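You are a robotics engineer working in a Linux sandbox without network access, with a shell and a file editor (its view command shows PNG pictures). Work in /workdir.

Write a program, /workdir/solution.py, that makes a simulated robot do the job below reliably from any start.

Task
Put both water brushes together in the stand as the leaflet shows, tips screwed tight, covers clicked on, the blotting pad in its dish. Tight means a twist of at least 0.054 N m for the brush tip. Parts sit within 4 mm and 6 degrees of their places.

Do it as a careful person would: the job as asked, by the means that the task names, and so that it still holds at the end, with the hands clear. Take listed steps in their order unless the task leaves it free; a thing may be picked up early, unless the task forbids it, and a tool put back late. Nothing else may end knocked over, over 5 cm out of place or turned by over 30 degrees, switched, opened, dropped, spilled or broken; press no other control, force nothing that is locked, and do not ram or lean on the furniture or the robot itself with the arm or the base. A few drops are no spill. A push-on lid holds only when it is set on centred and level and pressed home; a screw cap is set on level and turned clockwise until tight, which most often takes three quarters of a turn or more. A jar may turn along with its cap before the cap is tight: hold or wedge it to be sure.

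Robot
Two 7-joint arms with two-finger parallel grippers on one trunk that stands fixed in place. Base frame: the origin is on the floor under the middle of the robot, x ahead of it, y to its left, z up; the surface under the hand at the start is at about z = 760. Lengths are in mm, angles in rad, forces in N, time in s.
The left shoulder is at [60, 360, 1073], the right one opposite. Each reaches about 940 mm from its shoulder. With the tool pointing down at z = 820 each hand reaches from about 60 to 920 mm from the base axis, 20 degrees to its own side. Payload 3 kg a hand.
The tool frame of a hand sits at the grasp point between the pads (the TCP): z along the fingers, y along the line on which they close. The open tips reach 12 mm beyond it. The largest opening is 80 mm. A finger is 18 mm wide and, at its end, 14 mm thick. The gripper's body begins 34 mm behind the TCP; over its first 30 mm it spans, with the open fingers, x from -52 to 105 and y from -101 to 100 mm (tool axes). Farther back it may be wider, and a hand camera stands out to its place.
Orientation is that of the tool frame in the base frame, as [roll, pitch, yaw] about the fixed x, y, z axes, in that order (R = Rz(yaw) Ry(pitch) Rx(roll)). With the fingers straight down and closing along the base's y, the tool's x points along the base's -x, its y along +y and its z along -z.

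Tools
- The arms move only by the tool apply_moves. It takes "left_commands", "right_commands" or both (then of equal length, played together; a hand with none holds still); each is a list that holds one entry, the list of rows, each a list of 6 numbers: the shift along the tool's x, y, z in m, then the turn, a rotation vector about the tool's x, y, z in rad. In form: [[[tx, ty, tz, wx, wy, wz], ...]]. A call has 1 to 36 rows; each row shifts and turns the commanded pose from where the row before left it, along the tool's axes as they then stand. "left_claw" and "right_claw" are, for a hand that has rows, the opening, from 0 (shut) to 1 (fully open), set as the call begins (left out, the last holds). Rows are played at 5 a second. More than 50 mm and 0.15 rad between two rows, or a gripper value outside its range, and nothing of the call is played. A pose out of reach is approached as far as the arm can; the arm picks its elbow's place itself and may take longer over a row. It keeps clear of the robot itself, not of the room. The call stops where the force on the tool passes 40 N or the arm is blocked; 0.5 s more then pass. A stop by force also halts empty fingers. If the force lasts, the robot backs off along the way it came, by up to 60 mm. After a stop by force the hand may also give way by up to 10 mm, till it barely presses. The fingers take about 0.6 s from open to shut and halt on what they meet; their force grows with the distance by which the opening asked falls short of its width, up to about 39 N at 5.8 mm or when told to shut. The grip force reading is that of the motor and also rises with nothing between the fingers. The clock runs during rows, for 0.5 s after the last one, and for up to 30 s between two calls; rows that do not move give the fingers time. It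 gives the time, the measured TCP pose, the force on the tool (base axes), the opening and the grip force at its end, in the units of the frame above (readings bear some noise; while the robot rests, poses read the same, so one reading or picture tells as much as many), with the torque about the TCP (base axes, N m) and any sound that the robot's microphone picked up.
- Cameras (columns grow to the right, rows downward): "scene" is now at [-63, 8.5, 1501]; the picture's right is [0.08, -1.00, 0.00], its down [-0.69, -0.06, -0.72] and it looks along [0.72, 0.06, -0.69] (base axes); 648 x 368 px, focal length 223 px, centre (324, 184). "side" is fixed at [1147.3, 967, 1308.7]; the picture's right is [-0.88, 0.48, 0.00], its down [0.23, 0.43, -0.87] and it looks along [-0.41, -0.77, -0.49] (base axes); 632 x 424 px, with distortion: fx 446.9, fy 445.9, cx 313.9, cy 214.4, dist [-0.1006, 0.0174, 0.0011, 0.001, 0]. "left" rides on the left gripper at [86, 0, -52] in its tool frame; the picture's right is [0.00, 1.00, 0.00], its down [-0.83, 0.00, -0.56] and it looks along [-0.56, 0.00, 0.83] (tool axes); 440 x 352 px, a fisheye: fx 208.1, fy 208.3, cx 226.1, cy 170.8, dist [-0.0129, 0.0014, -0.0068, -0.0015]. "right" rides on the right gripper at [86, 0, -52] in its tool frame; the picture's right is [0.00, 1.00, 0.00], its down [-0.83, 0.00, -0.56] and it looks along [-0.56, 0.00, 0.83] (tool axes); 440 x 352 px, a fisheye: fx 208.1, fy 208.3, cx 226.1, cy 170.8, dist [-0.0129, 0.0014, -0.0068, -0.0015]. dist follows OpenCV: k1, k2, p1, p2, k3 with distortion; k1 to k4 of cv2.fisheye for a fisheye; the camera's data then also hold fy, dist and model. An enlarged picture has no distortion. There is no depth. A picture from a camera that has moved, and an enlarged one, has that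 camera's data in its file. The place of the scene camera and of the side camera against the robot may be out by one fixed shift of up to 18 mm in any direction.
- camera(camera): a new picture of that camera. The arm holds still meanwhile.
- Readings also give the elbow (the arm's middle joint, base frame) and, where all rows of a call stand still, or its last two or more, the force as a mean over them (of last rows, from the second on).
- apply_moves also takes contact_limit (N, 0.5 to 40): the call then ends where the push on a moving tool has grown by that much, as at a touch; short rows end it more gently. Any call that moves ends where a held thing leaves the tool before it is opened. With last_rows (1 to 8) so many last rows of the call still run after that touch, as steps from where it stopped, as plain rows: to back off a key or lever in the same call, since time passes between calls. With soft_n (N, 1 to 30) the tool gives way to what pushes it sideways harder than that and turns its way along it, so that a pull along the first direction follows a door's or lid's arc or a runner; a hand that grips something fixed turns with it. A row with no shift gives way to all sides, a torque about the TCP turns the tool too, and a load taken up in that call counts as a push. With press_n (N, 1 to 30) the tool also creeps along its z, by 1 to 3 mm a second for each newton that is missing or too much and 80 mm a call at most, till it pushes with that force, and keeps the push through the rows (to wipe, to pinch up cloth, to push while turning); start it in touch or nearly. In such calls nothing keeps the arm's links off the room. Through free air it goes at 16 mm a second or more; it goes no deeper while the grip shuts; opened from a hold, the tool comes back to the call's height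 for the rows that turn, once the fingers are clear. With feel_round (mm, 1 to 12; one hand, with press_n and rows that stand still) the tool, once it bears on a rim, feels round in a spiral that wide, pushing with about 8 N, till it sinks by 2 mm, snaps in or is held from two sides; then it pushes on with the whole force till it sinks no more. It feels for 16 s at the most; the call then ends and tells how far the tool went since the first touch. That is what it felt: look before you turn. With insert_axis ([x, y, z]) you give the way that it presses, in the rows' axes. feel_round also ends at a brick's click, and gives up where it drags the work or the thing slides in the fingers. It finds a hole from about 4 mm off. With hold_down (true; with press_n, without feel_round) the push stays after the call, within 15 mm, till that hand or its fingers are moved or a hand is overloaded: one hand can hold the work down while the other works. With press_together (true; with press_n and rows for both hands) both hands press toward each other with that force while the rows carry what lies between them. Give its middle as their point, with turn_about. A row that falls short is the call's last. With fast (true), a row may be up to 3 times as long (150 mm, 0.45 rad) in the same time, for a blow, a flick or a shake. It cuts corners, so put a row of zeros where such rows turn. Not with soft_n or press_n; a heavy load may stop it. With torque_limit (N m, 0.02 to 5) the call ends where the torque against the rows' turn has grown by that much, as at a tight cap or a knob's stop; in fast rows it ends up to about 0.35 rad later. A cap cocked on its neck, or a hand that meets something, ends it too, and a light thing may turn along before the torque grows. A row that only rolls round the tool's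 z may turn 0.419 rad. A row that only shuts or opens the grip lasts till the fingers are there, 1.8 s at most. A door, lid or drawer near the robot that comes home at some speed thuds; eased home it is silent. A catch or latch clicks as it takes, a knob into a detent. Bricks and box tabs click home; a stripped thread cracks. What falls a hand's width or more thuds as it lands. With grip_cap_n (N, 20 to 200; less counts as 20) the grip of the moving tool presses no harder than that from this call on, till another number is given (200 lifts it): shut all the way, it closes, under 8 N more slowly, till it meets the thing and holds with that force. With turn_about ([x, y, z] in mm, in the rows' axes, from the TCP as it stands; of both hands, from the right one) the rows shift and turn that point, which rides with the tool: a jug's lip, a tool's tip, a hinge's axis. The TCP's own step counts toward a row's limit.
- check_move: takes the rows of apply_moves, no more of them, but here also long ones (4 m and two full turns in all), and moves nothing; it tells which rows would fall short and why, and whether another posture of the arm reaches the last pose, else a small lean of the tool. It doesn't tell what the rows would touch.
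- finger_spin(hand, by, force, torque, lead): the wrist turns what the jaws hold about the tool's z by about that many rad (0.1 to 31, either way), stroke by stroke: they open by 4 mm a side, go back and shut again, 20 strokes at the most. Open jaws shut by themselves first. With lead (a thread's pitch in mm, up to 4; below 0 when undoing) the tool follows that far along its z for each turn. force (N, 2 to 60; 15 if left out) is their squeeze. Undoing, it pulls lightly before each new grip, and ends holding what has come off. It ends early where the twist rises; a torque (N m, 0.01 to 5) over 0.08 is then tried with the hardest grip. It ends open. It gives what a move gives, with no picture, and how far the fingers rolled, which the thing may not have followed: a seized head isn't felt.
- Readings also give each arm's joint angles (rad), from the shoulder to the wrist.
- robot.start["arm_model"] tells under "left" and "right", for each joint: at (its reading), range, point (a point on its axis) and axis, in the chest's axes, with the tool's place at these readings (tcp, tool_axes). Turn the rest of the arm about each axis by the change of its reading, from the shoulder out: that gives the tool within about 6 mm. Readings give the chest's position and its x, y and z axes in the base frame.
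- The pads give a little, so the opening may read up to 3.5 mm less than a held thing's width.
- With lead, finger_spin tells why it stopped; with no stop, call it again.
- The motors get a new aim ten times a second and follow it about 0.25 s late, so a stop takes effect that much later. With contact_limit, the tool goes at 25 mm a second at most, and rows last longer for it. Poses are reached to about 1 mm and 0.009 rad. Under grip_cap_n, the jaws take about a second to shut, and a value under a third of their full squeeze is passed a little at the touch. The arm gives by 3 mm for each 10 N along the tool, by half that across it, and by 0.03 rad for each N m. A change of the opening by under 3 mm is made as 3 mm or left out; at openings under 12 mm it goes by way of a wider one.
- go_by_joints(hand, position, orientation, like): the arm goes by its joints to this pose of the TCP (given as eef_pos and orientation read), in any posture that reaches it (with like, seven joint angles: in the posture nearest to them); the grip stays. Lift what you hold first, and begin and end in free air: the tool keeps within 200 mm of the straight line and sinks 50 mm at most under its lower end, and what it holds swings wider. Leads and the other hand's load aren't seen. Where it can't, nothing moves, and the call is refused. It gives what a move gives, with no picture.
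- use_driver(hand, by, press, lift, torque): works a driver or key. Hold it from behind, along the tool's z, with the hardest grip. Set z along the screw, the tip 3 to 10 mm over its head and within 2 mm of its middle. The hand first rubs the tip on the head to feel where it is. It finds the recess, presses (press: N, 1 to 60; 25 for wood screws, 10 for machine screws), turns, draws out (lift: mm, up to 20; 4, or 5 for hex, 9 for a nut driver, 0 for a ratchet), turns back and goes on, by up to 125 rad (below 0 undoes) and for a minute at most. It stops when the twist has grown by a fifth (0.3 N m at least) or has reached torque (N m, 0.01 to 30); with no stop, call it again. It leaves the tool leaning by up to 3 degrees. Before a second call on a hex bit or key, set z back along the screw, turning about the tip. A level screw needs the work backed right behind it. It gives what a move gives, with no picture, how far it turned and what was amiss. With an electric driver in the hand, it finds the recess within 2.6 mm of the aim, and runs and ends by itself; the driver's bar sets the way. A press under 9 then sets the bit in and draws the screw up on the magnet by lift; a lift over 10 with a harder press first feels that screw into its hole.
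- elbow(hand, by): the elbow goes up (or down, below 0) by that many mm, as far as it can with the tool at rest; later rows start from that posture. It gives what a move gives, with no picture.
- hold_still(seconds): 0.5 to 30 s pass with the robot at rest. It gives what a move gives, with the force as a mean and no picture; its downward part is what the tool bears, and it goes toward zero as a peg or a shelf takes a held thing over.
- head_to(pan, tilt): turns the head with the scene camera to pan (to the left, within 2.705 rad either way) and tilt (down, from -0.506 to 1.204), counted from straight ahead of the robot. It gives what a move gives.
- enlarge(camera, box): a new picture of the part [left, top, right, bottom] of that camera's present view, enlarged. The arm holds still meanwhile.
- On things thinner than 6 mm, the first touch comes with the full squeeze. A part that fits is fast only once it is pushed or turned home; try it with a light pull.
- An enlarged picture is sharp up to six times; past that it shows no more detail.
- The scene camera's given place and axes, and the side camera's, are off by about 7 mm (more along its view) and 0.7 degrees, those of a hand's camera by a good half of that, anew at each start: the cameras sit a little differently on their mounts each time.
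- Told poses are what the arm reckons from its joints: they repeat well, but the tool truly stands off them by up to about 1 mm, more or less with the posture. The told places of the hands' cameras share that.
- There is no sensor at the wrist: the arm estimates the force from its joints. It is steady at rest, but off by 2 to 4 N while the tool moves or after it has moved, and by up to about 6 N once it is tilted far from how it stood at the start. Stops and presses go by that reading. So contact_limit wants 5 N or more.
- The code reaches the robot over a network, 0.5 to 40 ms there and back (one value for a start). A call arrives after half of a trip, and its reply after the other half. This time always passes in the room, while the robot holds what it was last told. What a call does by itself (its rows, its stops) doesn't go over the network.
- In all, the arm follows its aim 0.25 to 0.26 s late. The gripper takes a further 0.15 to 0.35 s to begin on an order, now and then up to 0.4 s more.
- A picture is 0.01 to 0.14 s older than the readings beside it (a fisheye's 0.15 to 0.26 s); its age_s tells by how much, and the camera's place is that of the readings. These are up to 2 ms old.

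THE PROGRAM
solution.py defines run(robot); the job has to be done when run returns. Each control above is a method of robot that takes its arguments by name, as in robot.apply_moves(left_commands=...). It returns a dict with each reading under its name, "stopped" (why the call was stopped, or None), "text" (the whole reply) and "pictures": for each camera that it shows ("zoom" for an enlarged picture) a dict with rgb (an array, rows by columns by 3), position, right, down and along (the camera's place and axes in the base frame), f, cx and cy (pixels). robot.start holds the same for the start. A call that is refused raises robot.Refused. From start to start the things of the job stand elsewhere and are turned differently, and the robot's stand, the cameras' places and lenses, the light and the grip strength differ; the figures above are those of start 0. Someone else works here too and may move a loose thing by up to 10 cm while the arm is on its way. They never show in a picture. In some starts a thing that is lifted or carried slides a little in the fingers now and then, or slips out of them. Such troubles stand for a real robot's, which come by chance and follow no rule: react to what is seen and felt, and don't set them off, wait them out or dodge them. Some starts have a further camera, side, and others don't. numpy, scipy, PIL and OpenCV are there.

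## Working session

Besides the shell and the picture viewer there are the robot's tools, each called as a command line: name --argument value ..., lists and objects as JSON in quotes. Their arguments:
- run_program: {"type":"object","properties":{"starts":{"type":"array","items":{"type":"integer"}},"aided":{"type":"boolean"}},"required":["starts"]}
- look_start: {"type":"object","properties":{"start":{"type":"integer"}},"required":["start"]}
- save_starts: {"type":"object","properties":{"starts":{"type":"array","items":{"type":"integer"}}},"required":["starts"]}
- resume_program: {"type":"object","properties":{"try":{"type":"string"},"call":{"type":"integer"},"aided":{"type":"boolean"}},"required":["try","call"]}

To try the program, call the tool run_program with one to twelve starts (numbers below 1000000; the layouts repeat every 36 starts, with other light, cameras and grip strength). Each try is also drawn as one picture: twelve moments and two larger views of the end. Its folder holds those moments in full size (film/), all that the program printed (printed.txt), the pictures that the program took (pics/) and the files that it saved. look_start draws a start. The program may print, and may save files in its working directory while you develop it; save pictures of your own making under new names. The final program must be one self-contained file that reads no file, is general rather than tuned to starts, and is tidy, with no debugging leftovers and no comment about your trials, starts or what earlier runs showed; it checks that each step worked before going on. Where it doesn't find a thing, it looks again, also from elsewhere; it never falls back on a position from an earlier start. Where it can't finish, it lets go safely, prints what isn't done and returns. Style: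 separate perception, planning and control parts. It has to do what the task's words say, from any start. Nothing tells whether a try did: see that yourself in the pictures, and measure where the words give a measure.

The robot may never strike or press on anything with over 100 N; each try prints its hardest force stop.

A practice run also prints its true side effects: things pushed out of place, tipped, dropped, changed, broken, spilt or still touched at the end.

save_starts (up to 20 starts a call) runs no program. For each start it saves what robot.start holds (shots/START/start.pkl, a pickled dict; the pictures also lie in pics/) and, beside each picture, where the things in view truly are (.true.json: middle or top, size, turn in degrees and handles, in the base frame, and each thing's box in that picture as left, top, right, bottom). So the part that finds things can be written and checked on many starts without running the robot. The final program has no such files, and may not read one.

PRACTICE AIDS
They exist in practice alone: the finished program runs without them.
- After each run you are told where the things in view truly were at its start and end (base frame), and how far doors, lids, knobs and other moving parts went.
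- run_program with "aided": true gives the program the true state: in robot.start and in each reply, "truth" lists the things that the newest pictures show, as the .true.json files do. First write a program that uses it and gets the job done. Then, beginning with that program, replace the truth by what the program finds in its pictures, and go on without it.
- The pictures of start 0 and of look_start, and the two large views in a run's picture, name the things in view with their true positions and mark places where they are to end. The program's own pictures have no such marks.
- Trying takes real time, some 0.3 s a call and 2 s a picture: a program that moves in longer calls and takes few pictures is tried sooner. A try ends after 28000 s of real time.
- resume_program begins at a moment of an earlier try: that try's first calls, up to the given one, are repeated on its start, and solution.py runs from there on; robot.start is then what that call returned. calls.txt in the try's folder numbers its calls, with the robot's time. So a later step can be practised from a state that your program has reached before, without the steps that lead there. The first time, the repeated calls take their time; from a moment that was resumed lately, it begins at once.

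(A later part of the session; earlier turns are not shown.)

```bash
cd /workdir && sed -n 1,330p dev/src/d_planning.py
```

```text
# ======================================================================================
# Planning
# ======================================================================================

class Chain:
    """The kinematics of one arm, for many postures at once."""

    JOINT_MARGIN = 0.08
    LEAST_ELBOW_BEND = 0.6

    def __init__(self, model, chest, plate_side):
        """The forearm ends in a plate beside the wrist; plate_side is its sign along the sixth axis."""
        self.plate_side = plate_side
        self.reference, self.limits = np.array(model['at']), np.array(model['range'])
        self.points = transform(chest, model['point'])
        self.axes = unit(model['axis']) @ chest[:3, :3].T
        tool_axes = Rotation.from_matrix(np.array(model['tool_axes']).T).as_matrix()
        self.tool = chest @ pose(model['tcp'], tool_axes)
        self.cross = np.array([np.cross(np.eye(3), axis) for axis in self.axes])
        self.shoulder = self.points[0]

    def forward(self, joints):
        """The tool poses, and a point on and the axis of each joint."""
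        change = np.atleast_2d(joints) - self.reference
        count = len(change)
        rotation, shift = np.tile(np.eye(3), (count, 1, 1)), np.zeros((count, 3))
        points, directions = np.empty((count, 7, 3)), np.empty((count, 7, 3))
        sine, versine = np.sin(change)[..., None, None], 1 - np.cos(change)[..., None, None]
        for k, cross in enumerate(self.cross):
            points[:, k], directions[:, k] = rotation @ self.points[k] + shift, rotation @ self.axes[k]
            rotation = rotation @ (np.eye(3) + sine[:, k] * cross + versine[:, k] * (cross @ cross))
            shift = points[:, k] - rotation @ self.points[k]
        link = np.tile(np.eye(4), (count, 1, 1))
        link[:, :3, :3], link[:, :3, 3] = rotation, shift
        return link @ self.tool, points, directions

    def solve(self, goal, seeds, steps=40):
        """Postures for a tool pose, one from each seed, and which of them reach it."""
        low, high = self.limits[:, 0] + self.JOINT_MARGIN, self.limits[:, 1] - self.JOINT_MARGIN
        low[3] = self.LEAST_ELBOW_BEND
        joints = np.clip(np.atleast_2d(seeds), low, high)
        for _ in range(steps):
            tool, points, directions = self.forward(joints)
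            error = np.hstack([(goal[:3, 3] - tool[:, :3, 3]) / 300,
                               turn_vector(goal[:3, :3] @ tool[:, :3, :3].transpose(0, 2, 1))])
            size = np.linalg.norm(error, axis=1)
            if size.max() < 1e-3:
                break
            columns = np.concatenate([np.cross(directions, tool[:, None, :3, 3] - points) / 300, directions], axis=2)
            damping = (1e-4 + 0.02 * size ** 2)[:, None, None] * np.eye(6)
            for _ in range(2):
                normal = columns.transpose(0, 2, 1) @ columns + damping
                step = (columns @ np.linalg.solve(normal, error[..., None]))[..., 0]
                columns[((joints <= low) & (step < 0)) | ((joints >= high) & (step > 0))] = 0
            step *= 0.5 / np.maximum(0.5, np.abs(step).max(axis=1, keepdims=True))
            joints = np.clip(joints + step, low, high)
        return joints, size < 2e-3

    def may_reach(self, tools):
        """A quick test that rules out tool poses which are too far away."""
        return np.linalg.norm(tools[..., :3, 3] - 207 * tools[..., :3, 2] - self.shoulder, axis=-1) < 812

    def strain(self, joints):
        """How awkward postures are: near the joints' ends, stretched, or with the elbow low."""
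        room = np.minimum(joints - self.limits[:, 0], self.limits[:, 1] - joints)
        elbow = self.forward(joints)[1][:, 3]
        return (12 * np.maximum(0, 0.45 - room) ** 2 / 0.45).sum(axis=1) + \
            4 * np.maximum(0, 0.8 - joints[:, 3]) + np.maximum(0, 1200 - elbow[:, 2]) / 70

    def spheres(self, joints):
        """Balls round the links of one posture: their middles and radii."""
        tool, points, directions = (values[0] for values in self.forward(joints))
        elbow, wrist = points[3], points[5]
        forearm, plate = directions[4] * np.sign(directions[4] @ (elbow - wrist)), directions[5] * self.plate_side
        balls = [(self.shoulder + share * (elbow - self.shoulder), 75) for share in (0.5, 1)]
        forearm_balls = ((310, 0, 70), (255, 0, 66), (200, 15, 66), (140, 55, 56), (75, 78, 52), (0, 72, 58),
                         (0, 0, 60), (0, -16, 56))
        balls += [(wrist + forearm * along + plate * aside, radius) for along, aside, radius in forearm_balls]
        balls += [(transform(tool, (0, 0, depth)), 52) for depth in (-135, -175, -215, -250)]
        balls += [((wrist + transform(tool, (0, 0, depth))) / 2 - 10 * plate, 51) for depth in (-185, -235)]
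        balls += [(transform(tool, (0, side, -133)), 28) for side in (-66, 66)]
        middles, radii = zip(*balls)
        return np.array(middles), np.array(radii)


class Planner:
    """Finds postures and ways for one arm among boxes."""

    HAND_MARGIN = 3.0
    SWING_MARGINS = (20.0, 12.0)
    JOINT_WEIGHTS = np.array([1, 1, 1, 0.8, 0.5, 0.5, 0.25])

    def __init__(self, chain):
        self.chain = chain
        self.rest = np.array([-0.45, -0.35, 0.0, 2.2, 0.0, 1.0, -0.8])
        self.ready = np.array([0.35, -0.1, 0.0, 2.05, 0.0, 1.15, -0.8])
        random = np.random.default_rng(0)
        spread = np.array([0.4, 0.3, 0.7, 0.4, 1.5, 0.8, 1.7])
        self.seeds = np.array([0.5, 0.5, 0.0, 1.6, 0.0, 1.1, -0.8]) + spread * random.uniform(-1.3, 1.3, (22, 7))

    @staticmethod
    def gap(points, boxes, radii=0.0):
        """The least distance from points, or from balls round them, to boxes."""
        if not boxes:
            return 40.0
        middle = points.mean(axis=0)
        extent = np.linalg.norm(points - middle, axis=1).max() + np.max(radii)
        stack = Box.stack(boxes)
        near = stack.distance(middle[None])[:, 0] < extent + 40
        stack = Box(stack.frame[near], stack.half[near], stack.rounding[near])
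        return (stack.distance(points) - radii).min(initial=40.0)

    def hand_gap(self, tool, opening, boxes):
        return min(self.gap(transform(tool, finger_points(opening)), boxes),
                   self.gap(transform(tool, HAND_POINTS), boxes) - self.HAND_MARGIN)

    def arm_gap(self, joints, boxes):
        middles, radii = self.chain.spheres(joints)
        return self.gap(middles, boxes, radii)

    def postures(self, goal, boxes, current):
        """The clear postures for a tool pose, best first, each with its cost."""
        if not self.chain.may_reach(goal):
            return []
        joints, reached = self.chain.solve(goal, np.vstack([current, self.seeds]))
        joints = joints[reached]
        if not len(joints):
            return []
        costs = self.chain.strain(joints) + 0.5 * np.abs(joints - current) @ self.JOINT_WEIGHTS
        found = []
        for k in np.argsort(costs):
            if len(found) < 5 and all(np.abs(joints[k] - other).max() > 0.25 for _, other in found):
                gap = self.arm_gap(joints[k], boxes)
                if gap > 0:
                    found.append((costs[k] + max(0, 25 - gap) / 15, joints[k]))
        return sorted(found, key=lambda entry: entry[0])

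    def follow(self, joints, goals, boxes):
        """The posture after straight moves through poses, or None if the arm cannot make them."""
        for goal in goals:
            start = self.chain.forward(joints)[0][0]
            distance, angle = difference(start, goal)
            count = max(1, math.ceil(max(distance / 45, angle / 0.3)))
            for k in range(1, count + 1):
                (following,), (reached,) = self.chain.solve(between(start, goal, k / count), joints, 15)
                if not reached or np.abs(following - joints).max() > 0.7 or self.arm_gap(following, boxes) < 0:
                    return None
                joints = following
        return joints

    def entry(self, stations, boxes, current):
        """The postures at the first of some poses from which straight moves lead through the rest."""
        return [(cost + self.chain.strain(last[None])[0], joints)
                for cost, joints in self.postures(stations[0], boxes, current)[:3]
                if (last := self.follow(joints, stations[1:], boxes)) is not None]

    def posture_gap(self, joints, tool, opening, load, boxes):
        carried = 40.0 if load is None else self.gap(transform(tool, load), boxes)
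        return min(self.hand_gap(tool, opening, boxes), self.arm_gap(joints, boxes), carried)

    def swing_is_clear(self, start, end, opening, load, boxes, margin):
        """Whether an even move of all joints stays clear of the boxes, by less near its ends."""
        travel = np.abs(end - start).max()
        shares = np.linspace(0, 1, 6 + int(travel * 9))
        path = start + shares[:, None] * (end - start)
        tools = self.chain.forward(path)[0]

        def gap(k):
            return self.posture_gap(path[k], tools[k], opening, load, boxes)

        margins = np.minimum(min(0, gap(0)) + 60 * travel * shares, min(0, gap(-1)) + 60 * travel * (1 - shares))
        return all(gap(k) >= min(margin, margins[k]) for k in range(1, len(shares) - 1))

    def steps(self, stops):
        """Postures along a route, so close together near the bench that the arm has to keep to it."""
        for start, end in zip(stops, stops[1:]):
            path = np.linspace(start, end, 61)
            hands = np.array([transform(tool, HAND_CORNERS) for tool in self.chain.forward(path)[0]])
            stride = np.interp(hands[1:, :, 2].min(axis=1) - TABLE_HEIGHT, (200, 330), (1.0, 2.2))
            shifts = np.linalg.norm(np.diff(hands, axis=0), axis=2).max(axis=1)
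            progress = np.cumsum([0, *(np.maximum(shifts / 130, np.abs(end - start).max() / 60 / 0.36) / stride)])
            marks = np.linspace(0, progress[-1], max(1, math.ceil(progress[-1])) + 1)[1:-1]
            yield from (start + share * (end - start) for share in np.interp(marks, progress, np.linspace(0, 1, 61)))
            yield end

    def vias(self, start, end, opening, load, boxes):
        """Free postures above the ends of a route, also to the right of them, and in between."""
        near_ends = (70, 0), (150, 0), (260, 0), (25, 45), (80, 70), (170, 90), (280, 110)
        middles = (start + end) / 2, self.ready, (start + self.ready) / 2, (end + self.ready) / 2
        for joints, (height, aside) in [*itertools.product((start, end), near_ends),
                                        *itertools.product(middles, ((0, 0), (90, 0), (180, 0)))]:
            tool = self.chain.forward(joints)[0][0]
            inward = unit((self.chain.shoulder - tool[:3, 3]) * (1, 1, 0))
            goal = shifted(tool, (Z + 0.2 * inward) * height - Y * aside)
            (via,), (reached,) = self.chain.solve(goal, joints)
            if reached and self.posture_gap(via, goal, opening, load, boxes) > 12:
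                yield via

    def route(self, start, end, opening, load, boxes, direct=True):
        """The postures to swing through from start to end, or None; unless direct, by way of another."""
        if direct and self.swing_is_clear(start, end, opening, load, boxes, self.SWING_MARGINS[0]):
            return [end]
        stops = np.array([start, end, *self.vias(start, end, opening, load, boxes)])
        lengths = np.abs(stops[:, None] - stops) @ self.JOINT_WEIGHTS + 0.8
        lengths[0, 1] = lengths[1, 0] = np.inf
        for margin in self.SWING_MARGINS:
            way = shortest_way(lengths, lambda first, second: self.swing_is_clear(
                stops[first], stops[second], opening, load, boxes, margin))
            if way:
                return list(stops[way[1:]])
        return None


def shortest_way(lengths, passable):
    """The shortest way from node 0 to node 1 of a graph, or None; only the edges that matter are tested."""
    lengths, passable = lengths.copy(), functools.cache(passable)
    while True:
        totals, following = dijkstra(lengths, indices=1, return_predecessors=True)
        if np.isinf(totals[0]):
            return None
        way = [0]
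        while way[-1] != 1:
            way.append(following[way[-1]])
        blocked = next((edge for edge in zip(way, way[1:]) if not passable(*edge)), None)
        if blocked is None:
            return way
        lengths[blocked] = lengths[blocked[::-1]] = np.inf


def viewing_poses(mount, target, direction, distance):
    """Tool poses from which the hand's camera sees a target along a direction, clear of the fingers."""
    ray = unit((0, -math.tan(12 * DEG), 1))
    in_camera = axes(ray, X)
    for roll in np.arange(0, 360, 30) * DEG:
        rotation = axes(direction, X + 0.01 * Y) @ turn(Z * roll) @ in_camera.T
        yield pose(target - unit(direction) * distance, rotation) @ inverse(mount)


class Relief:
    """The heights of the tops of boxes round a place, for something that comes straight down."""

    def __init__(self, boxes, middle, reach, step, margin):
        self.low, self.step = middle[:2] - reach, step
        ground = plane_grid(np.eye(4), self.low, self.low + 2 * reach, step)
        heights = np.zeros(ground.shape[:2], np.float32)
        for box in boxes:
            cells = (transform(box.frame, corners(-box.half, box.half))[:, :2] - self.low) / step
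            window = tuple(slice(max(0, int(low)), max(0, int(high) + 2))
                           for low, high in zip(cells.min(axis=0), cells.max(axis=0)))
            enter, leave = box.passage(ground[window], Z)
            heights[window] = np.maximum(heights[window], np.where(enter < leave, leave, 0))
        size = 2 * round(margin / step) + 1
        self.heights = cv2.dilate(heights, cv2.getStructuringElement(cv2.MORPH_ELLIPSE, (size, size)))

    def clearance(self, tools, points):
        """For each tool pose, the least height over the relief of points in the tool's frame."""
        points = placed(tools, points)
        cells = np.clip((points[..., :2] - self.low) / self.step + 0.5, 0, len(self.heights) - 1).astype(int)
        return (points[..., 2] - self.heights[cells[..., 0], cells[..., 1]]).min(axis=1)


class Leeway:
    """Tests many poses of the hand at once against the boxes round a place."""

    def __init__(self, boxes, middle, reach):
        low = [box for box in boxes if not box.overhangs]
        self.roofs = [box for box in boxes if box.overhangs and box.distance(middle) < reach + 130]
        self.snug, self.roomy = Relief(low, middle, reach, 0.5, 1.0), Relief(low, middle, reach, 1.0, 3.0)
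        self.under_hand = Relief(low, middle, reach + 90, 2.0, 4.0)

    def fingers_clear(self, tools, openings, points=FINGER_POINTS, roomy=False):
        finger, relief = points + openings[:, None, None] * Y / 2, self.roomy if roomy else self.snug
        return np.all([relief.clearance(tools, finger * (1, side, 1)) > 0.3 for side in (-1, 1)], axis=0)

    def hand_gaps(self, tools):
        gaps = [box.distance(placed(tools, HAND_POINTS)).min(axis=1) for box in self.roofs]
        return np.min([self.under_hand.clearance(tools, HAND_POINTS), *gaps], axis=0)


@dataclass
class Grasp:
    """A way to take a part: its pose in the tool frame, and the openings before and on it.

    The bite is how far the fingers reach past the line on which they bear.
    """
    offset: np.ndarray
    opening: float
    width: float
    bite: float
    cost: float


@dataclass
class Candidates:
    """Many grasps at once. Those of one family differ only in depth and opening."""
    tools: np.ndarray
    openings: np.ndarray
    widths: np.ndarray
    bites: np.ndarray
    costs: np.ndarray
    families: np.ndarray

    def __getitem__(self, chosen):
        return Candidates(*(column[chosen] for column in vars(self).values()))

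    def __add__(self, other):
        other.families += self.families.max() + 1
        return Candidates(*map(np.concatenate, zip(vars(self).values(), vars(other).values())))

    def within_reach(self, chains):
        return self[np.any([chain.may_reach(self.tools) for chain in chains], axis=0)]

    def best(self, part, hand_gaps, seen):
        """The best grasp of each family not yet seen in which the hand has room, best first."""
        costs = self.costs + np.maximum(0, 12 - hand_gaps) / 4
        for k in np.argsort(costs):
            if hand_gaps[k] > Planner.HAND_MARGIN and self.families[k] not in seen:
                seen.add(self.families[k])
                offset = inverse(self.tools[k]) @ part.frame
                yield Grasp(offset, self.openings[k], self.widths[k], self.bites[k], costs[k])


def facing_frame(part):
    """A rod's pose, turned about its axis so that x points up, or to the robot if the rod stands on end.

    A barrel's is turned as nearly so as its sides allow.
    """
    frame = part.frame
    outward = Z if abs(frame[2, 2]) < 0.9 else -X
    if part.shape.round:
```

```bash
cd /workdir && sed -n 331,600p dev/src/d_planning.py; cat dev/src/e_control.py
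```

```text
        return pose(frame[:3, 3], axes(frame[:3, 2], outward))
    return max((frame @ pose(rotation=turn(Z * k * math.pi / 2)) for k in range(4)),
               key=lambda turned: turned[:3, 0] @ outward)


SURE_BITE, LEAST_BITE = 2.4, 0.5


def bite_on(offsets, rotations):
    """For each turn of the tool, how far the fingers' faces reach past the best of some points."""
    local = offsets @ rotations
    return np.minimum(9 - np.abs(local[..., 0]), FINGER_REACH - local[..., 2]).max(axis=1)


def shallowness(bites):
    return np.maximum(0, 6.5 - bites) ** 2 / 5 + 4 * np.maximum(0, SURE_BITE - bites)


def wedging(part, boxes, skew, station):
    """How deep fingers that stand askew would drive a rod into the boxes as they turn it about a station."""
    heights, radii = np.transpose([(height, radius) for radius, _, low, high, _ in part.shape.bounds
                                   for height in np.linspace(low + 4, high - 4, 4)])
    before, after = (nudged(facing_frame(part), [0, 0, 0, angle, 0, 0], Z * station) for angle in (0, skew))
    gaps = [Planner.gap(transform(frame, np.outer(heights, Z)), boxes, radii) for frame in (before, after)]
    return max(0, min(0, gaps[0]) - gaps[1])


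@dataclass
class Grip:
    """A stretch of a rod that the fingers may take: its width, its ends, and the places on it to aim at."""
    width: float
    first: float
    last: float
    stations: tuple


SEATING_GRIPS = {'barrel': Grip(17, 10, 80, (50, 44, 56)), 'tip': Grip(16, 2, 16, (10, 8, 13)),
                 'cover': Grip(15, 2, 44, (26, 31, 21, 36))}
SHIFTING_GRIPS = {'barrel': Grip(17, 10, 80, (44, 34, 54)), 'tip': Grip(16, 2, 16, (10, 5, 15, 0, 19, 22, -3)),
                  'cover': Grip(15, 2, 44, (24, 15, 33, 6, 42))}


def rod_grasps(part, boxes, for_seating):
    """Grasps across a lying rod.

    For seating, the camera is on the side of the rod's top and the hand leans that way, so that it
    points a little down when the rod stands. Any other grasp will do to shift the rod.
    """
    frame, grip = facing_frame(part), (SEATING_GRIPS if for_seating else SHIFTING_GRIPS)[part.kind]
    width = 13 if part.shape is BARREL and abs(frame[:3, 0] @ part.frame[:3, 0]) < 0.5 else grip.width
    if for_seating:
        rolls, skews = ((0, -8, 8), (0, -9, 9, -18, 18)) if part.shape.round else ((0,), (0,))
        choices = (14, 7, 21, 0, 28, -7), rolls, skews, (0,), grip.stations, (10, 8, 6.5, 5, 3.7, 2.5), (5, 2.5)
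    else:
        skews = (0, -16, 16, -32, 32) if part.shape.round else (0,)
        choices = (range(-56, 57, 7), (0, -6, 6, -13, 13, -21, 21), skews, (0, 180), grip.stations,
                   (8, 5, 3.3, 2.2, 1.4, 0.8), (5, 2))
    lean, roll, skew, flip, station, reach, room = combinations(*choices)
    rotations = turns(X, skew * DEG) @ turns(Z, roll * DEG) @ turns(Y, -lean * DEG) @ axes(-X, Z) @ turns(Z, flip * DEG)
    depth = FINGER_REACH - reach + np.maximum(0, 6.5 - reach) * 1.5 * np.tan(np.abs(lean) * DEG)
    places = np.outer(station, Z) - rotations[:, :, 2] * depth[:, None]
    flanks = unit(rotations[:, :, 1] * (1, 1, 0)) * width / 2
    heights = np.outer(np.linspace(grip.first, grip.last, 15), Z)
    bites = np.min([bite_on(heights + (side * flanks - places)[:, None], rotations) for side in (-1, 1)], axis=0)
    if for_seating:
        bites = np.minimum(bites, FINGER_REACH - depth)
    openings = width / np.cos(skew * DEG) + 18 * np.abs(np.tan(skew * DEG)) + 2 * room
    costs = (np.abs(lean - 12 * for_seating) / 12 + np.abs(roll) / 8 + np.abs(skew) / 9
             + np.abs(station - grip.stations[0]) / 8 + (5 - room) / 2.5 + shallowness(bites) - reach / 100)
    for angle, height in itertools.product(skews, grip.stations):
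        costs[(skew == angle) & (station == height)] += wedging(part, boxes, angle * DEG, height)
    families = np.arange(len(costs)) // (len(choices[-1]) * len(choices[-2]))
    found = Candidates(frame @ poses(places, rotations), openings, np.full(len(costs), width), bites, costs, families)
    return found[bites >= (SURE_BITE if for_seating else LEAST_BITE)]


def end_grasps(part):
    """Grasps of a lying cover by its two ends, to shift it."""
    lean, flip, aside, depth = combinations(range(-42, 43, 7), (-90, 90), (0, -4, 4, -8, 8), (4, 6, 8, 10, 12))
    rotations = turns(Z, lean * DEG) @ axes(-X, Z) @ turns(Z, flip * DEG)
    places = part.shape.middle + np.outer(aside, Y) - rotations[:, :, 2] * depth[:, None]
    costs = 1 + np.abs(lean) / 15 + np.abs(aside) / 3 + depth / 2
    widths = np.full(len(costs), part.shape.length)
    return Candidates(facing_frame(part) @ poses(places, rotations), widths + 8, widths, FINGER_REACH + 3 - depth,
                      costs, np.arange(len(costs)) // 5)


def pad_grasps(part):
    """Grasps of the pad by two sides that leave the fingers above the dish's rim."""
    twins = np.array(symmetries(PAD))
    twin, lean, room = combinations(range(len(twins)), (0, -12, 12, -25, 25, -45, 45), (7, 3))
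    rotations = turns(Y, lean * DEG) @ axes(-Z, X)
    lowest = FINGER_REACH * np.cos(lean * DEG) + 9 * np.abs(np.sin(lean * DEG))
    places = np.outer(12.5 + lowest, Z) - np.outer(rotations[:, 0, 2] * 6, X)
    widths = np.full(len(twin), 40.0)
    return Candidates(part.frame @ twins[twin] @ poses(places, rotations), widths + 2 * room, widths, widths / 4,
                      np.abs(lean) / 12 + (7 - room) / 3, np.arange(len(twin)) // 2)


def candidate_grasps(part, boxes, for_seating):
    """The grasps of a part from above, best first."""
    found = pad_grasps(part) if part.shape is PAD else rod_grasps(part, boxes, for_seating)
    if part.shape is COVER and not for_seating:
        found = found + end_grasps(part)
    found = found[found.tools[:, 2, 2] < -0.5]
    return found[np.argsort(found.costs, kind='stable')]


def clear_grasps(part, boxes, for_seating, chains):
    """The grasps of a part within some arms' reach in which the hand touches nothing else, about best first."""
    leeway, seen = Leeway(boxes, part.hub, 90), set()
    candidates = candidate_grasps(part, boxes, for_seating).within_reach(chains)
    ends = corners((-9, 0, FINGER_REACH), (9, 14, FINGER_REACH))[::2]
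    for first in range(0, len(candidates.costs), 3000):
        batch = candidates[first:first + 3000]
        for points, share in itertools.product((ends, FINGER_POINTS), (1, 0.5, 0)):
            openings = share * batch.openings + (1 - share) * batch.widths
            batch = batch[leeway.fingers_clear(batch.tools, openings, points)]
        batch.costs += 1.5 * ~leeway.fingers_clear(batch.tools, batch.openings, roomy=True)
        yield from batch.best(part, leeway.hand_gaps(batch.tools), seen)


def alike(first, second):
    """Whether the fingers stand about the same way in two tool poses."""
    agreement = np.abs((first[:3, 1:3] * second[:3, 1:3]).sum(axis=0))
    return difference(first, second)[0] < 5 and agreement.min() > math.cos(10 * DEG)


SHOVE_RUN_UP = 6.0


def shove_ways(part, board, boxes):
    """The free ways along which a lying rod can be pushed by a blunt end: the end, the way, and the rod's pose then."""
    ends = [(0.0, 1)] + [(part.shape.length, -1)] * (part.shape is COVER)
    floor = part.hub[2] - 7
    walls = [box for box in boxes if transform(box.frame, corners(-box.half, box.half))[:, 2].max() > floor + 2]
    for (height, sign), swerve, length in itertools.product(ends, range(-24, 25, 6), (12, 20, 30, 45, 63, 95, 125)):
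        end = transform(part.frame, Z * height)
        way = length * level(heading_of(sign * part.frame[:3, 2]) + swerve * DEG)
        frame = pose(end + way, turn(Z * swerve * DEG)) @ pose(-end) @ part.frame
        path = np.linspace(part.hub, transform(frame, part.shape.middle), 20)
        on_table = transform(inverse(board) @ frame, part.shape.hub)[0] > TABLE_EDGE + 34
        if on_table and Planner.gap(path, walls) > 4:
            yield end, way, frame


def clear_shoves(part, end, way, leeway, chains):
    """The poses in which the back of a finger can push a rod's end along a way, as grasps, best first."""
    lean, pitch, flip, opening, aside, height = combinations(
        range(-42, 43, 7), (0, -10, 10), (-90, 90), (0, FULL_OPENING), (0, -4, 4, -8, 8), (-5, -2, 0))
    rotations = turns(Z, lean * DEG) @ turns(Y, pitch * DEG) @ axes(-X, Z) @ turns(Z, flip * DEG)
    edges = np.outer(np.sign(rotations[:, 2, 1]) * (opening / 2 + 14), Y) + Z * FINGER_REACH
    aims = np.column_stack([height + 9 * np.abs(np.sin(lean * DEG)), aside, np.full(len(lean), -SHOVE_RUN_UP)])
    places = aims - (rotations @ edges[..., None])[..., 0]
    bites = bite_on(-(places + Z * SHOVE_RUN_UP)[:, None], rotations)
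    costs = np.abs(lean) / 20 + np.abs(pitch) / 8 + np.maximum(0, 3 - bites) + opening / 80
    tools = pose(end, axes(way, Z)) @ poses(places, rotations)
    batch = Candidates(tools, opening, opening, bites, costs, np.arange(len(costs)) // 15)
    batch = batch[bites > -3].within_reach(chains)
    shifts = [pose(way * share) for share in np.linspace(0, 1, 2 + int(np.linalg.norm(way) / 12))]
    for shift in shifts:
        batch = batch[leeway.fingers_clear(shift @ batch.tools, batch.openings)]
    return batch.best(part, np.min([leeway.hand_gaps(shift @ batch.tools) for shift in shifts], axis=0), set())


HOVER = 45.0


def way_in(planner, tool, grasp, part, boxes):
    """The shifts from a grasp's pose by which the hand comes to it, or None.

    It comes straight down, or else from the right where something hangs over the place.
    """
    load = transform(grasp.offset, part.shape.skin())

    def clear(way, among, margin=0):
        path = np.vstack([np.linspace(start, end, 2 + int(np.linalg.norm(end - start) / 10))
                          for start, end in zip(way, way[1:])])
        return all(planner.hand_gap(shifted(tool, shift), grasp.opening, among) > margin
                   and planner.gap(transform(shifted(tool, shift), load), among) > 2 for shift in path)

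    roofs = [box for box in boxes if box.overhangs]
    if clear([Z * 10, Z * (HOVER + 60)], roofs):
        return [Z * HOVER]
    for lift, aside in itertools.product((24, 34), (60, 90, 120, 150)):
        way = [Z * (HOVER + 10) - Y * aside, Z * lift - Y * aside, Z * lift]
        if clear([Z * 10, way[-1]], roofs) and clear([way[0] + Z * 80, way[0]], roofs, 15) and clear(way, boxes):
            return way
    return None


def centred(offset, shape, width):
    """A part's pose in the tool frame once the fingers have squared it up between them."""
    axis = offset[:3, 2]
    if shape is PAD or width == shape.length:
        normal = max((sign * column for column in offset[:3, :3].T for sign in (-1, 1)), key=lambda v: v[1])
        pivot, correction = transform(offset, shape.middle), np.cross(normal, Y)
    else:
        pivot = offset[:3, 3] - axis * (axis @ offset[:3, 3])
        correction = np.cross(axis, unit(axis * (1, 0, 1)))
    angle = math.asin(min(1.0, np.linalg.norm(correction)))
    squared = nudged(np.eye(4), [0, -pivot[1], 0, *(correction / np.sinc(angle / math.pi))], pivot) @ offset
    if shape is BARREL:
        roll = math.remainder(math.atan2(squared[1, 1], squared[1, 0]), math.pi / 2)
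        squared = squared @ pose(rotation=turn(Z * roll))
    return squared


def nearest_twin(frame, reference, shape):
    """Of the poses that look the same as a pose, the one nearest to a reference."""
    if shape.round:
        return pose(frame[:3, 3], axes(frame[:3, 2], reference[:3, 0]))
    return min((frame @ symmetry for symmetry in symmetries(shape)), key=lambda twin: difference(twin, reference)[1])


# How far above its seat a part first meets something.
ENTRY = {'pad': 10.0, 'barrel': SEAT_DEPTH, 'tip': 4.5, 'cover': 40.0}


def seating_stations(tool, part):
    """Tool poses for a look at the seat, for the way on from there, for a look at the part, and for the seat."""
    above = shifted(tool, Z * (ENTRY[part.kind] + 22))
    if part.shape is PAD:
        away, rise = -30 * unit(tool[:3, 0] * (1, 1, 0)), 16
    else:
        back = -unit(tool[:3, 2] * (1, 1, 0))
        away = 90 * back + 36 * np.sign(HOLES[part.colour]) * np.cross(back, Z)
        rise = -32 if part.shape is COVER else 16
    return [shifted(above, away + Z * rise), shifted(above, away + Z * max(rise, 0)), above, tool]


def seatings(planner, part, offset, width, stand, boxes, current, spare=0.0):
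    """The ways to bring a held part into its seat, best first: cost, symmetry and first posture."""
    options = []
    for symmetry in symmetries(part.shape):
        tool = seat_of(part, stand) @ symmetry @ inverse(offset)
        astray = 0 if part.shape is PAD else angle_between(tool[:3, 2] * (1, 1, 0), stand[:3, 0])
        if astray < 100 * DEG and tool[2, 2] < 0.2:
            gap = planner.hand_gap(tool, width + 10, boxes)
            if gap > spare:
                options.append((3 * astray + max(0, 4 - gap) / 3, symmetry, tool))
    found = []
    for cost, symmetry, tool in sorted(options, key=lambda option: option[0])[:4]:
        found += [(cost + effort, symmetry, joints)
                  for effort, joints in planner.entry(seating_stations(tool, part), boxes, current)]
    return sorted(found, key=lambda option: option[0])


def resting_places(part, board, boxes):
    """Free poses in which to lay a part, on the board's front or on the table to its right, best first."""
    laid = Part(part.shape, part.colour, lying(part.shape, np.zeros(3), 0))
    usual = inverse(candidate_grasps(laid, [], True).tools[0]) @ laid.frame
    tall = [box for box in boxes if box.frame[2, 3] > board[2, 3] - STAND_TO_BOARD]
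    spots = [*itertools.product((-88, -72, -96, -104), range(-210, 130, 12), [-STAND_TO_BOARD]),
             *itertools.product((-110, -70, -30), (-305,), [-STAND_TO_TABLE])]
    places = []
    for spot, heading in itertools.product(spots, np.arange(0, 360, 30) * DEG):
        local = lying(part.shape, np.array(spot), heading)
        frame, skin = board @ local, transform(local, part.shape.skin())
        overhang = np.max((-120, -245) - skin[:, :2]) * (spot[2] == -STAND_TO_BOARD)
        gap = Planner.gap(transform(board, skin), tall)
        if gap > 8 and overhang < (30 if part.shape is BARREL else 4):
            cramped = Planner.gap(transform(frame @ inverse(usual), HAND_POINTS), tall) < 8
            places.append((1.5 * abs(heading - math.pi) + max(0, 30 - gap) / 6 + abs(frame[1, 3]) / 80
                           + abs(spot[0] + 88) / 30 + 10 * cramped, frame))
    return [frame for _, frame in sorted(places, key=lambda place: place[0])]


# ======================================================================================
# Control
# ======================================================================================

class Link:
    """Calls the robot and keeps its newest readings."""

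    def __init__(self, robot):
        self.robot, self.readings = robot, dict(robot.start)

    def call(self, name, **arguments):
        try:
            reply = getattr(self.robot, name)(**arguments)
        except self.robot.Refused as refusal:
            raise Trouble(f'{name} was refused: {refusal}') from refusal
        self.readings.update(reply)
        return reply

    def enlarge(self, camera, pixels, limits):
        """A picture of the part of a camera's view that holds these pixels."""
        middle = (pixels.min(axis=0) + pixels.max(axis=0)) / 2
        half = min(max(18, np.ptp(pixels, axis=0).max() / 2), min(limits) / 2)
        middle = np.clip(middle, half, np.array(limits) - half)
        box = [int(round(value)) for value in (*(middle - half), *(middle + half))]
        return self.call('enlarge', camera=camera, box=box)['pictures']['zoom']


class Arm:
    """One arm with its gripper and camera."""

    MAX_ROWS = 36
    REST_ROW = [0.0] * 6

    def __init__(self, link, side):
        start = link.robot.start
        self.link, self.side = link, side
        chest = pose(start['chest position'], np.array(start['chest axes']).T)
        self.planner = Planner(Chain(start['arm_model'][side], chest, -1 if side == 'left' else 1))
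        self.lens = start['pictures'][side]
        self.aim = self.tool
        self.told_mount = inverse(self.tool) @ camera_pose(self.lens)
        self.correction = np.eye(4)
        self.balance = None

    def reading(self, name):
        return np.array(self.link.readings[f'{self.side}_{name}'], float)

    @property
    def tool(self):
        return pose(self.reading('eef_pos'), Rotation.from_euler('xyz', self.reading('orientation')).as_matrix())

    @property
    def joints(self):
        return self.reading('joint angles')

    @property
    def opening(self):
        return float(self.reading('gripper_width'))

    @property
    def mount(self):
        return self.told_mount @ self.correction

    def boxes(self):
        """The links and the hand, for the other arm to keep clear of."""
        balls = zip(*self.planner.chain.spheres(self.joints))
        links = [Box(pose(middle), np.full(3, radius), radius) for middle, radius in balls]
        return links + hand_boxes(self.tool, self.opening) + [Box.spanning(self.tool, (-52, -18, -80), (106, 18, -37))]

    def play(self, rows, **options):
        for first in range(0, len(rows), self.MAX_ROWS):
            options[f'{self.side}_commands'] = [rows[first:first + self.MAX_ROWS]]
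            reply = self.link.call('apply_moves', **options)
            if reply['stopped']:
                break
        return reply

    def rows_to(self, goal, step):
        distance, angle = difference(self.aim, goal)
        count = max(1, math.ceil(max(distance / step, angle / 0.12)))
        stations = [between(self.aim, goal, k / count) for k in range(count + 1)]
        steps = [inverse(first) @ second for first, second in zip(stations, stations[1:])]
        return [[*(step[:3, 3] / 1000).tolist(), *turn_vector(step[:3, :3]).tolist()] for step in steps]

    def move(self, goal, step=25):
        """A straight move through free air."""
        reply = self.play(self.rows_to(goal, step) + [self.REST_ROW] * 2)
        self.aim = goal
        if reply['stopped']:
            self.aim = self.tool
            raise Trouble(f'the {self.side} arm was stopped: {reply["stopped"]}')

    def settle(self, goal, tolerance=0.35, step=25):
        """A straight move, corrected until the readings agree with the goal."""
        self.move(goal, step)
        for _ in range(3):
            distance, angle = difference(self.tool, goal)
            if distance < tolerance and angle < tolerance / 70:
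                break
            self.aim = self.tool
            self.move(goal, step)

    def touch(self, goal, force=7.0, step=2.0):
        """Moves gently towards a goal; tells whether something was met on the way."""
        reply = self.play(self.rows_to(goal, step), contact_limit=force)
        self.aim = self.tool if reply['stopped'] else goal
        return bool(reply['stopped'])

    def press(self, force):
        """Pushes straight down with a force; tells whether a snap was heard."""
        reply = self.play([self.REST_ROW] * 10, press_n=force, insert_axis=(-self.tool[2, :3]).tolist())
        self.aim = self.tool
        return 'snap' in reply['text'] or 'click' in reply['text']

    def grip(self, opening, **options):
        options[f'{self.side}_claw'] = opening / FULL_OPENING
        self.play([self.REST_ROW] * 6, **options)

    def swing(self, joints, goal=None):
        """Goes to a posture by the joints; tells whether the robot took the order."""
        if goal is None:
            goal = self.planner.chain.forward(joints)[0][0]
        try:
            reply = self.link.call('go_by_joints', hand=self.side, position=goal[:3, 3].tolist(), like=joints.tolist(),
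                                   orientation=roll_pitch_yaw(goal[:3, :3]))
        except Trouble:
            return False
        self.aim = goal
        if reply['stopped']:
            self.aim = self.tool
            raise Trouble(f'the {self.side} arm was stopped: {reply["stopped"]}')
        return True

    def spin(self, angle, **options):
        """Screws what the fingers hold; gives how far they rolled and whether the twist stopped them."""
        reply = self.link.call('finger_spin', hand=self.side, by=angle, **options)
        self.aim = self.tool
        lines = [line for line in reply['text'].splitlines() if line.startswith('fingers rolled')]
        rolled = abs(float(lines[0].split(':')[1].split()[0])) if lines else 0.0
        return rolled, 'twist' in (reply['stopped'] or '')

    def look(self, points):
        """An enlarged picture that holds these points."""
        self.link.call('hold_still', seconds=0.5)
        local = transform(inverse(self.tool @ self.mount), points)
        radius = np.maximum(np.linalg.norm(local[:, :2], axis=1, keepdims=True), 1e-9)
        pixels = local[:, :2] / radius * np.arctan2(radius, local[:, 2:]) * self.lens['f']
        height, width = self.lens['rgb'].shape[:2]
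        picture = self.link.enlarge(self.side, pixels + (self.lens['cx'], self.lens['cy']), (width, height))
        return View(picture, self.correction, self.balance, hand_boxes(self.tool, self.opening))
```

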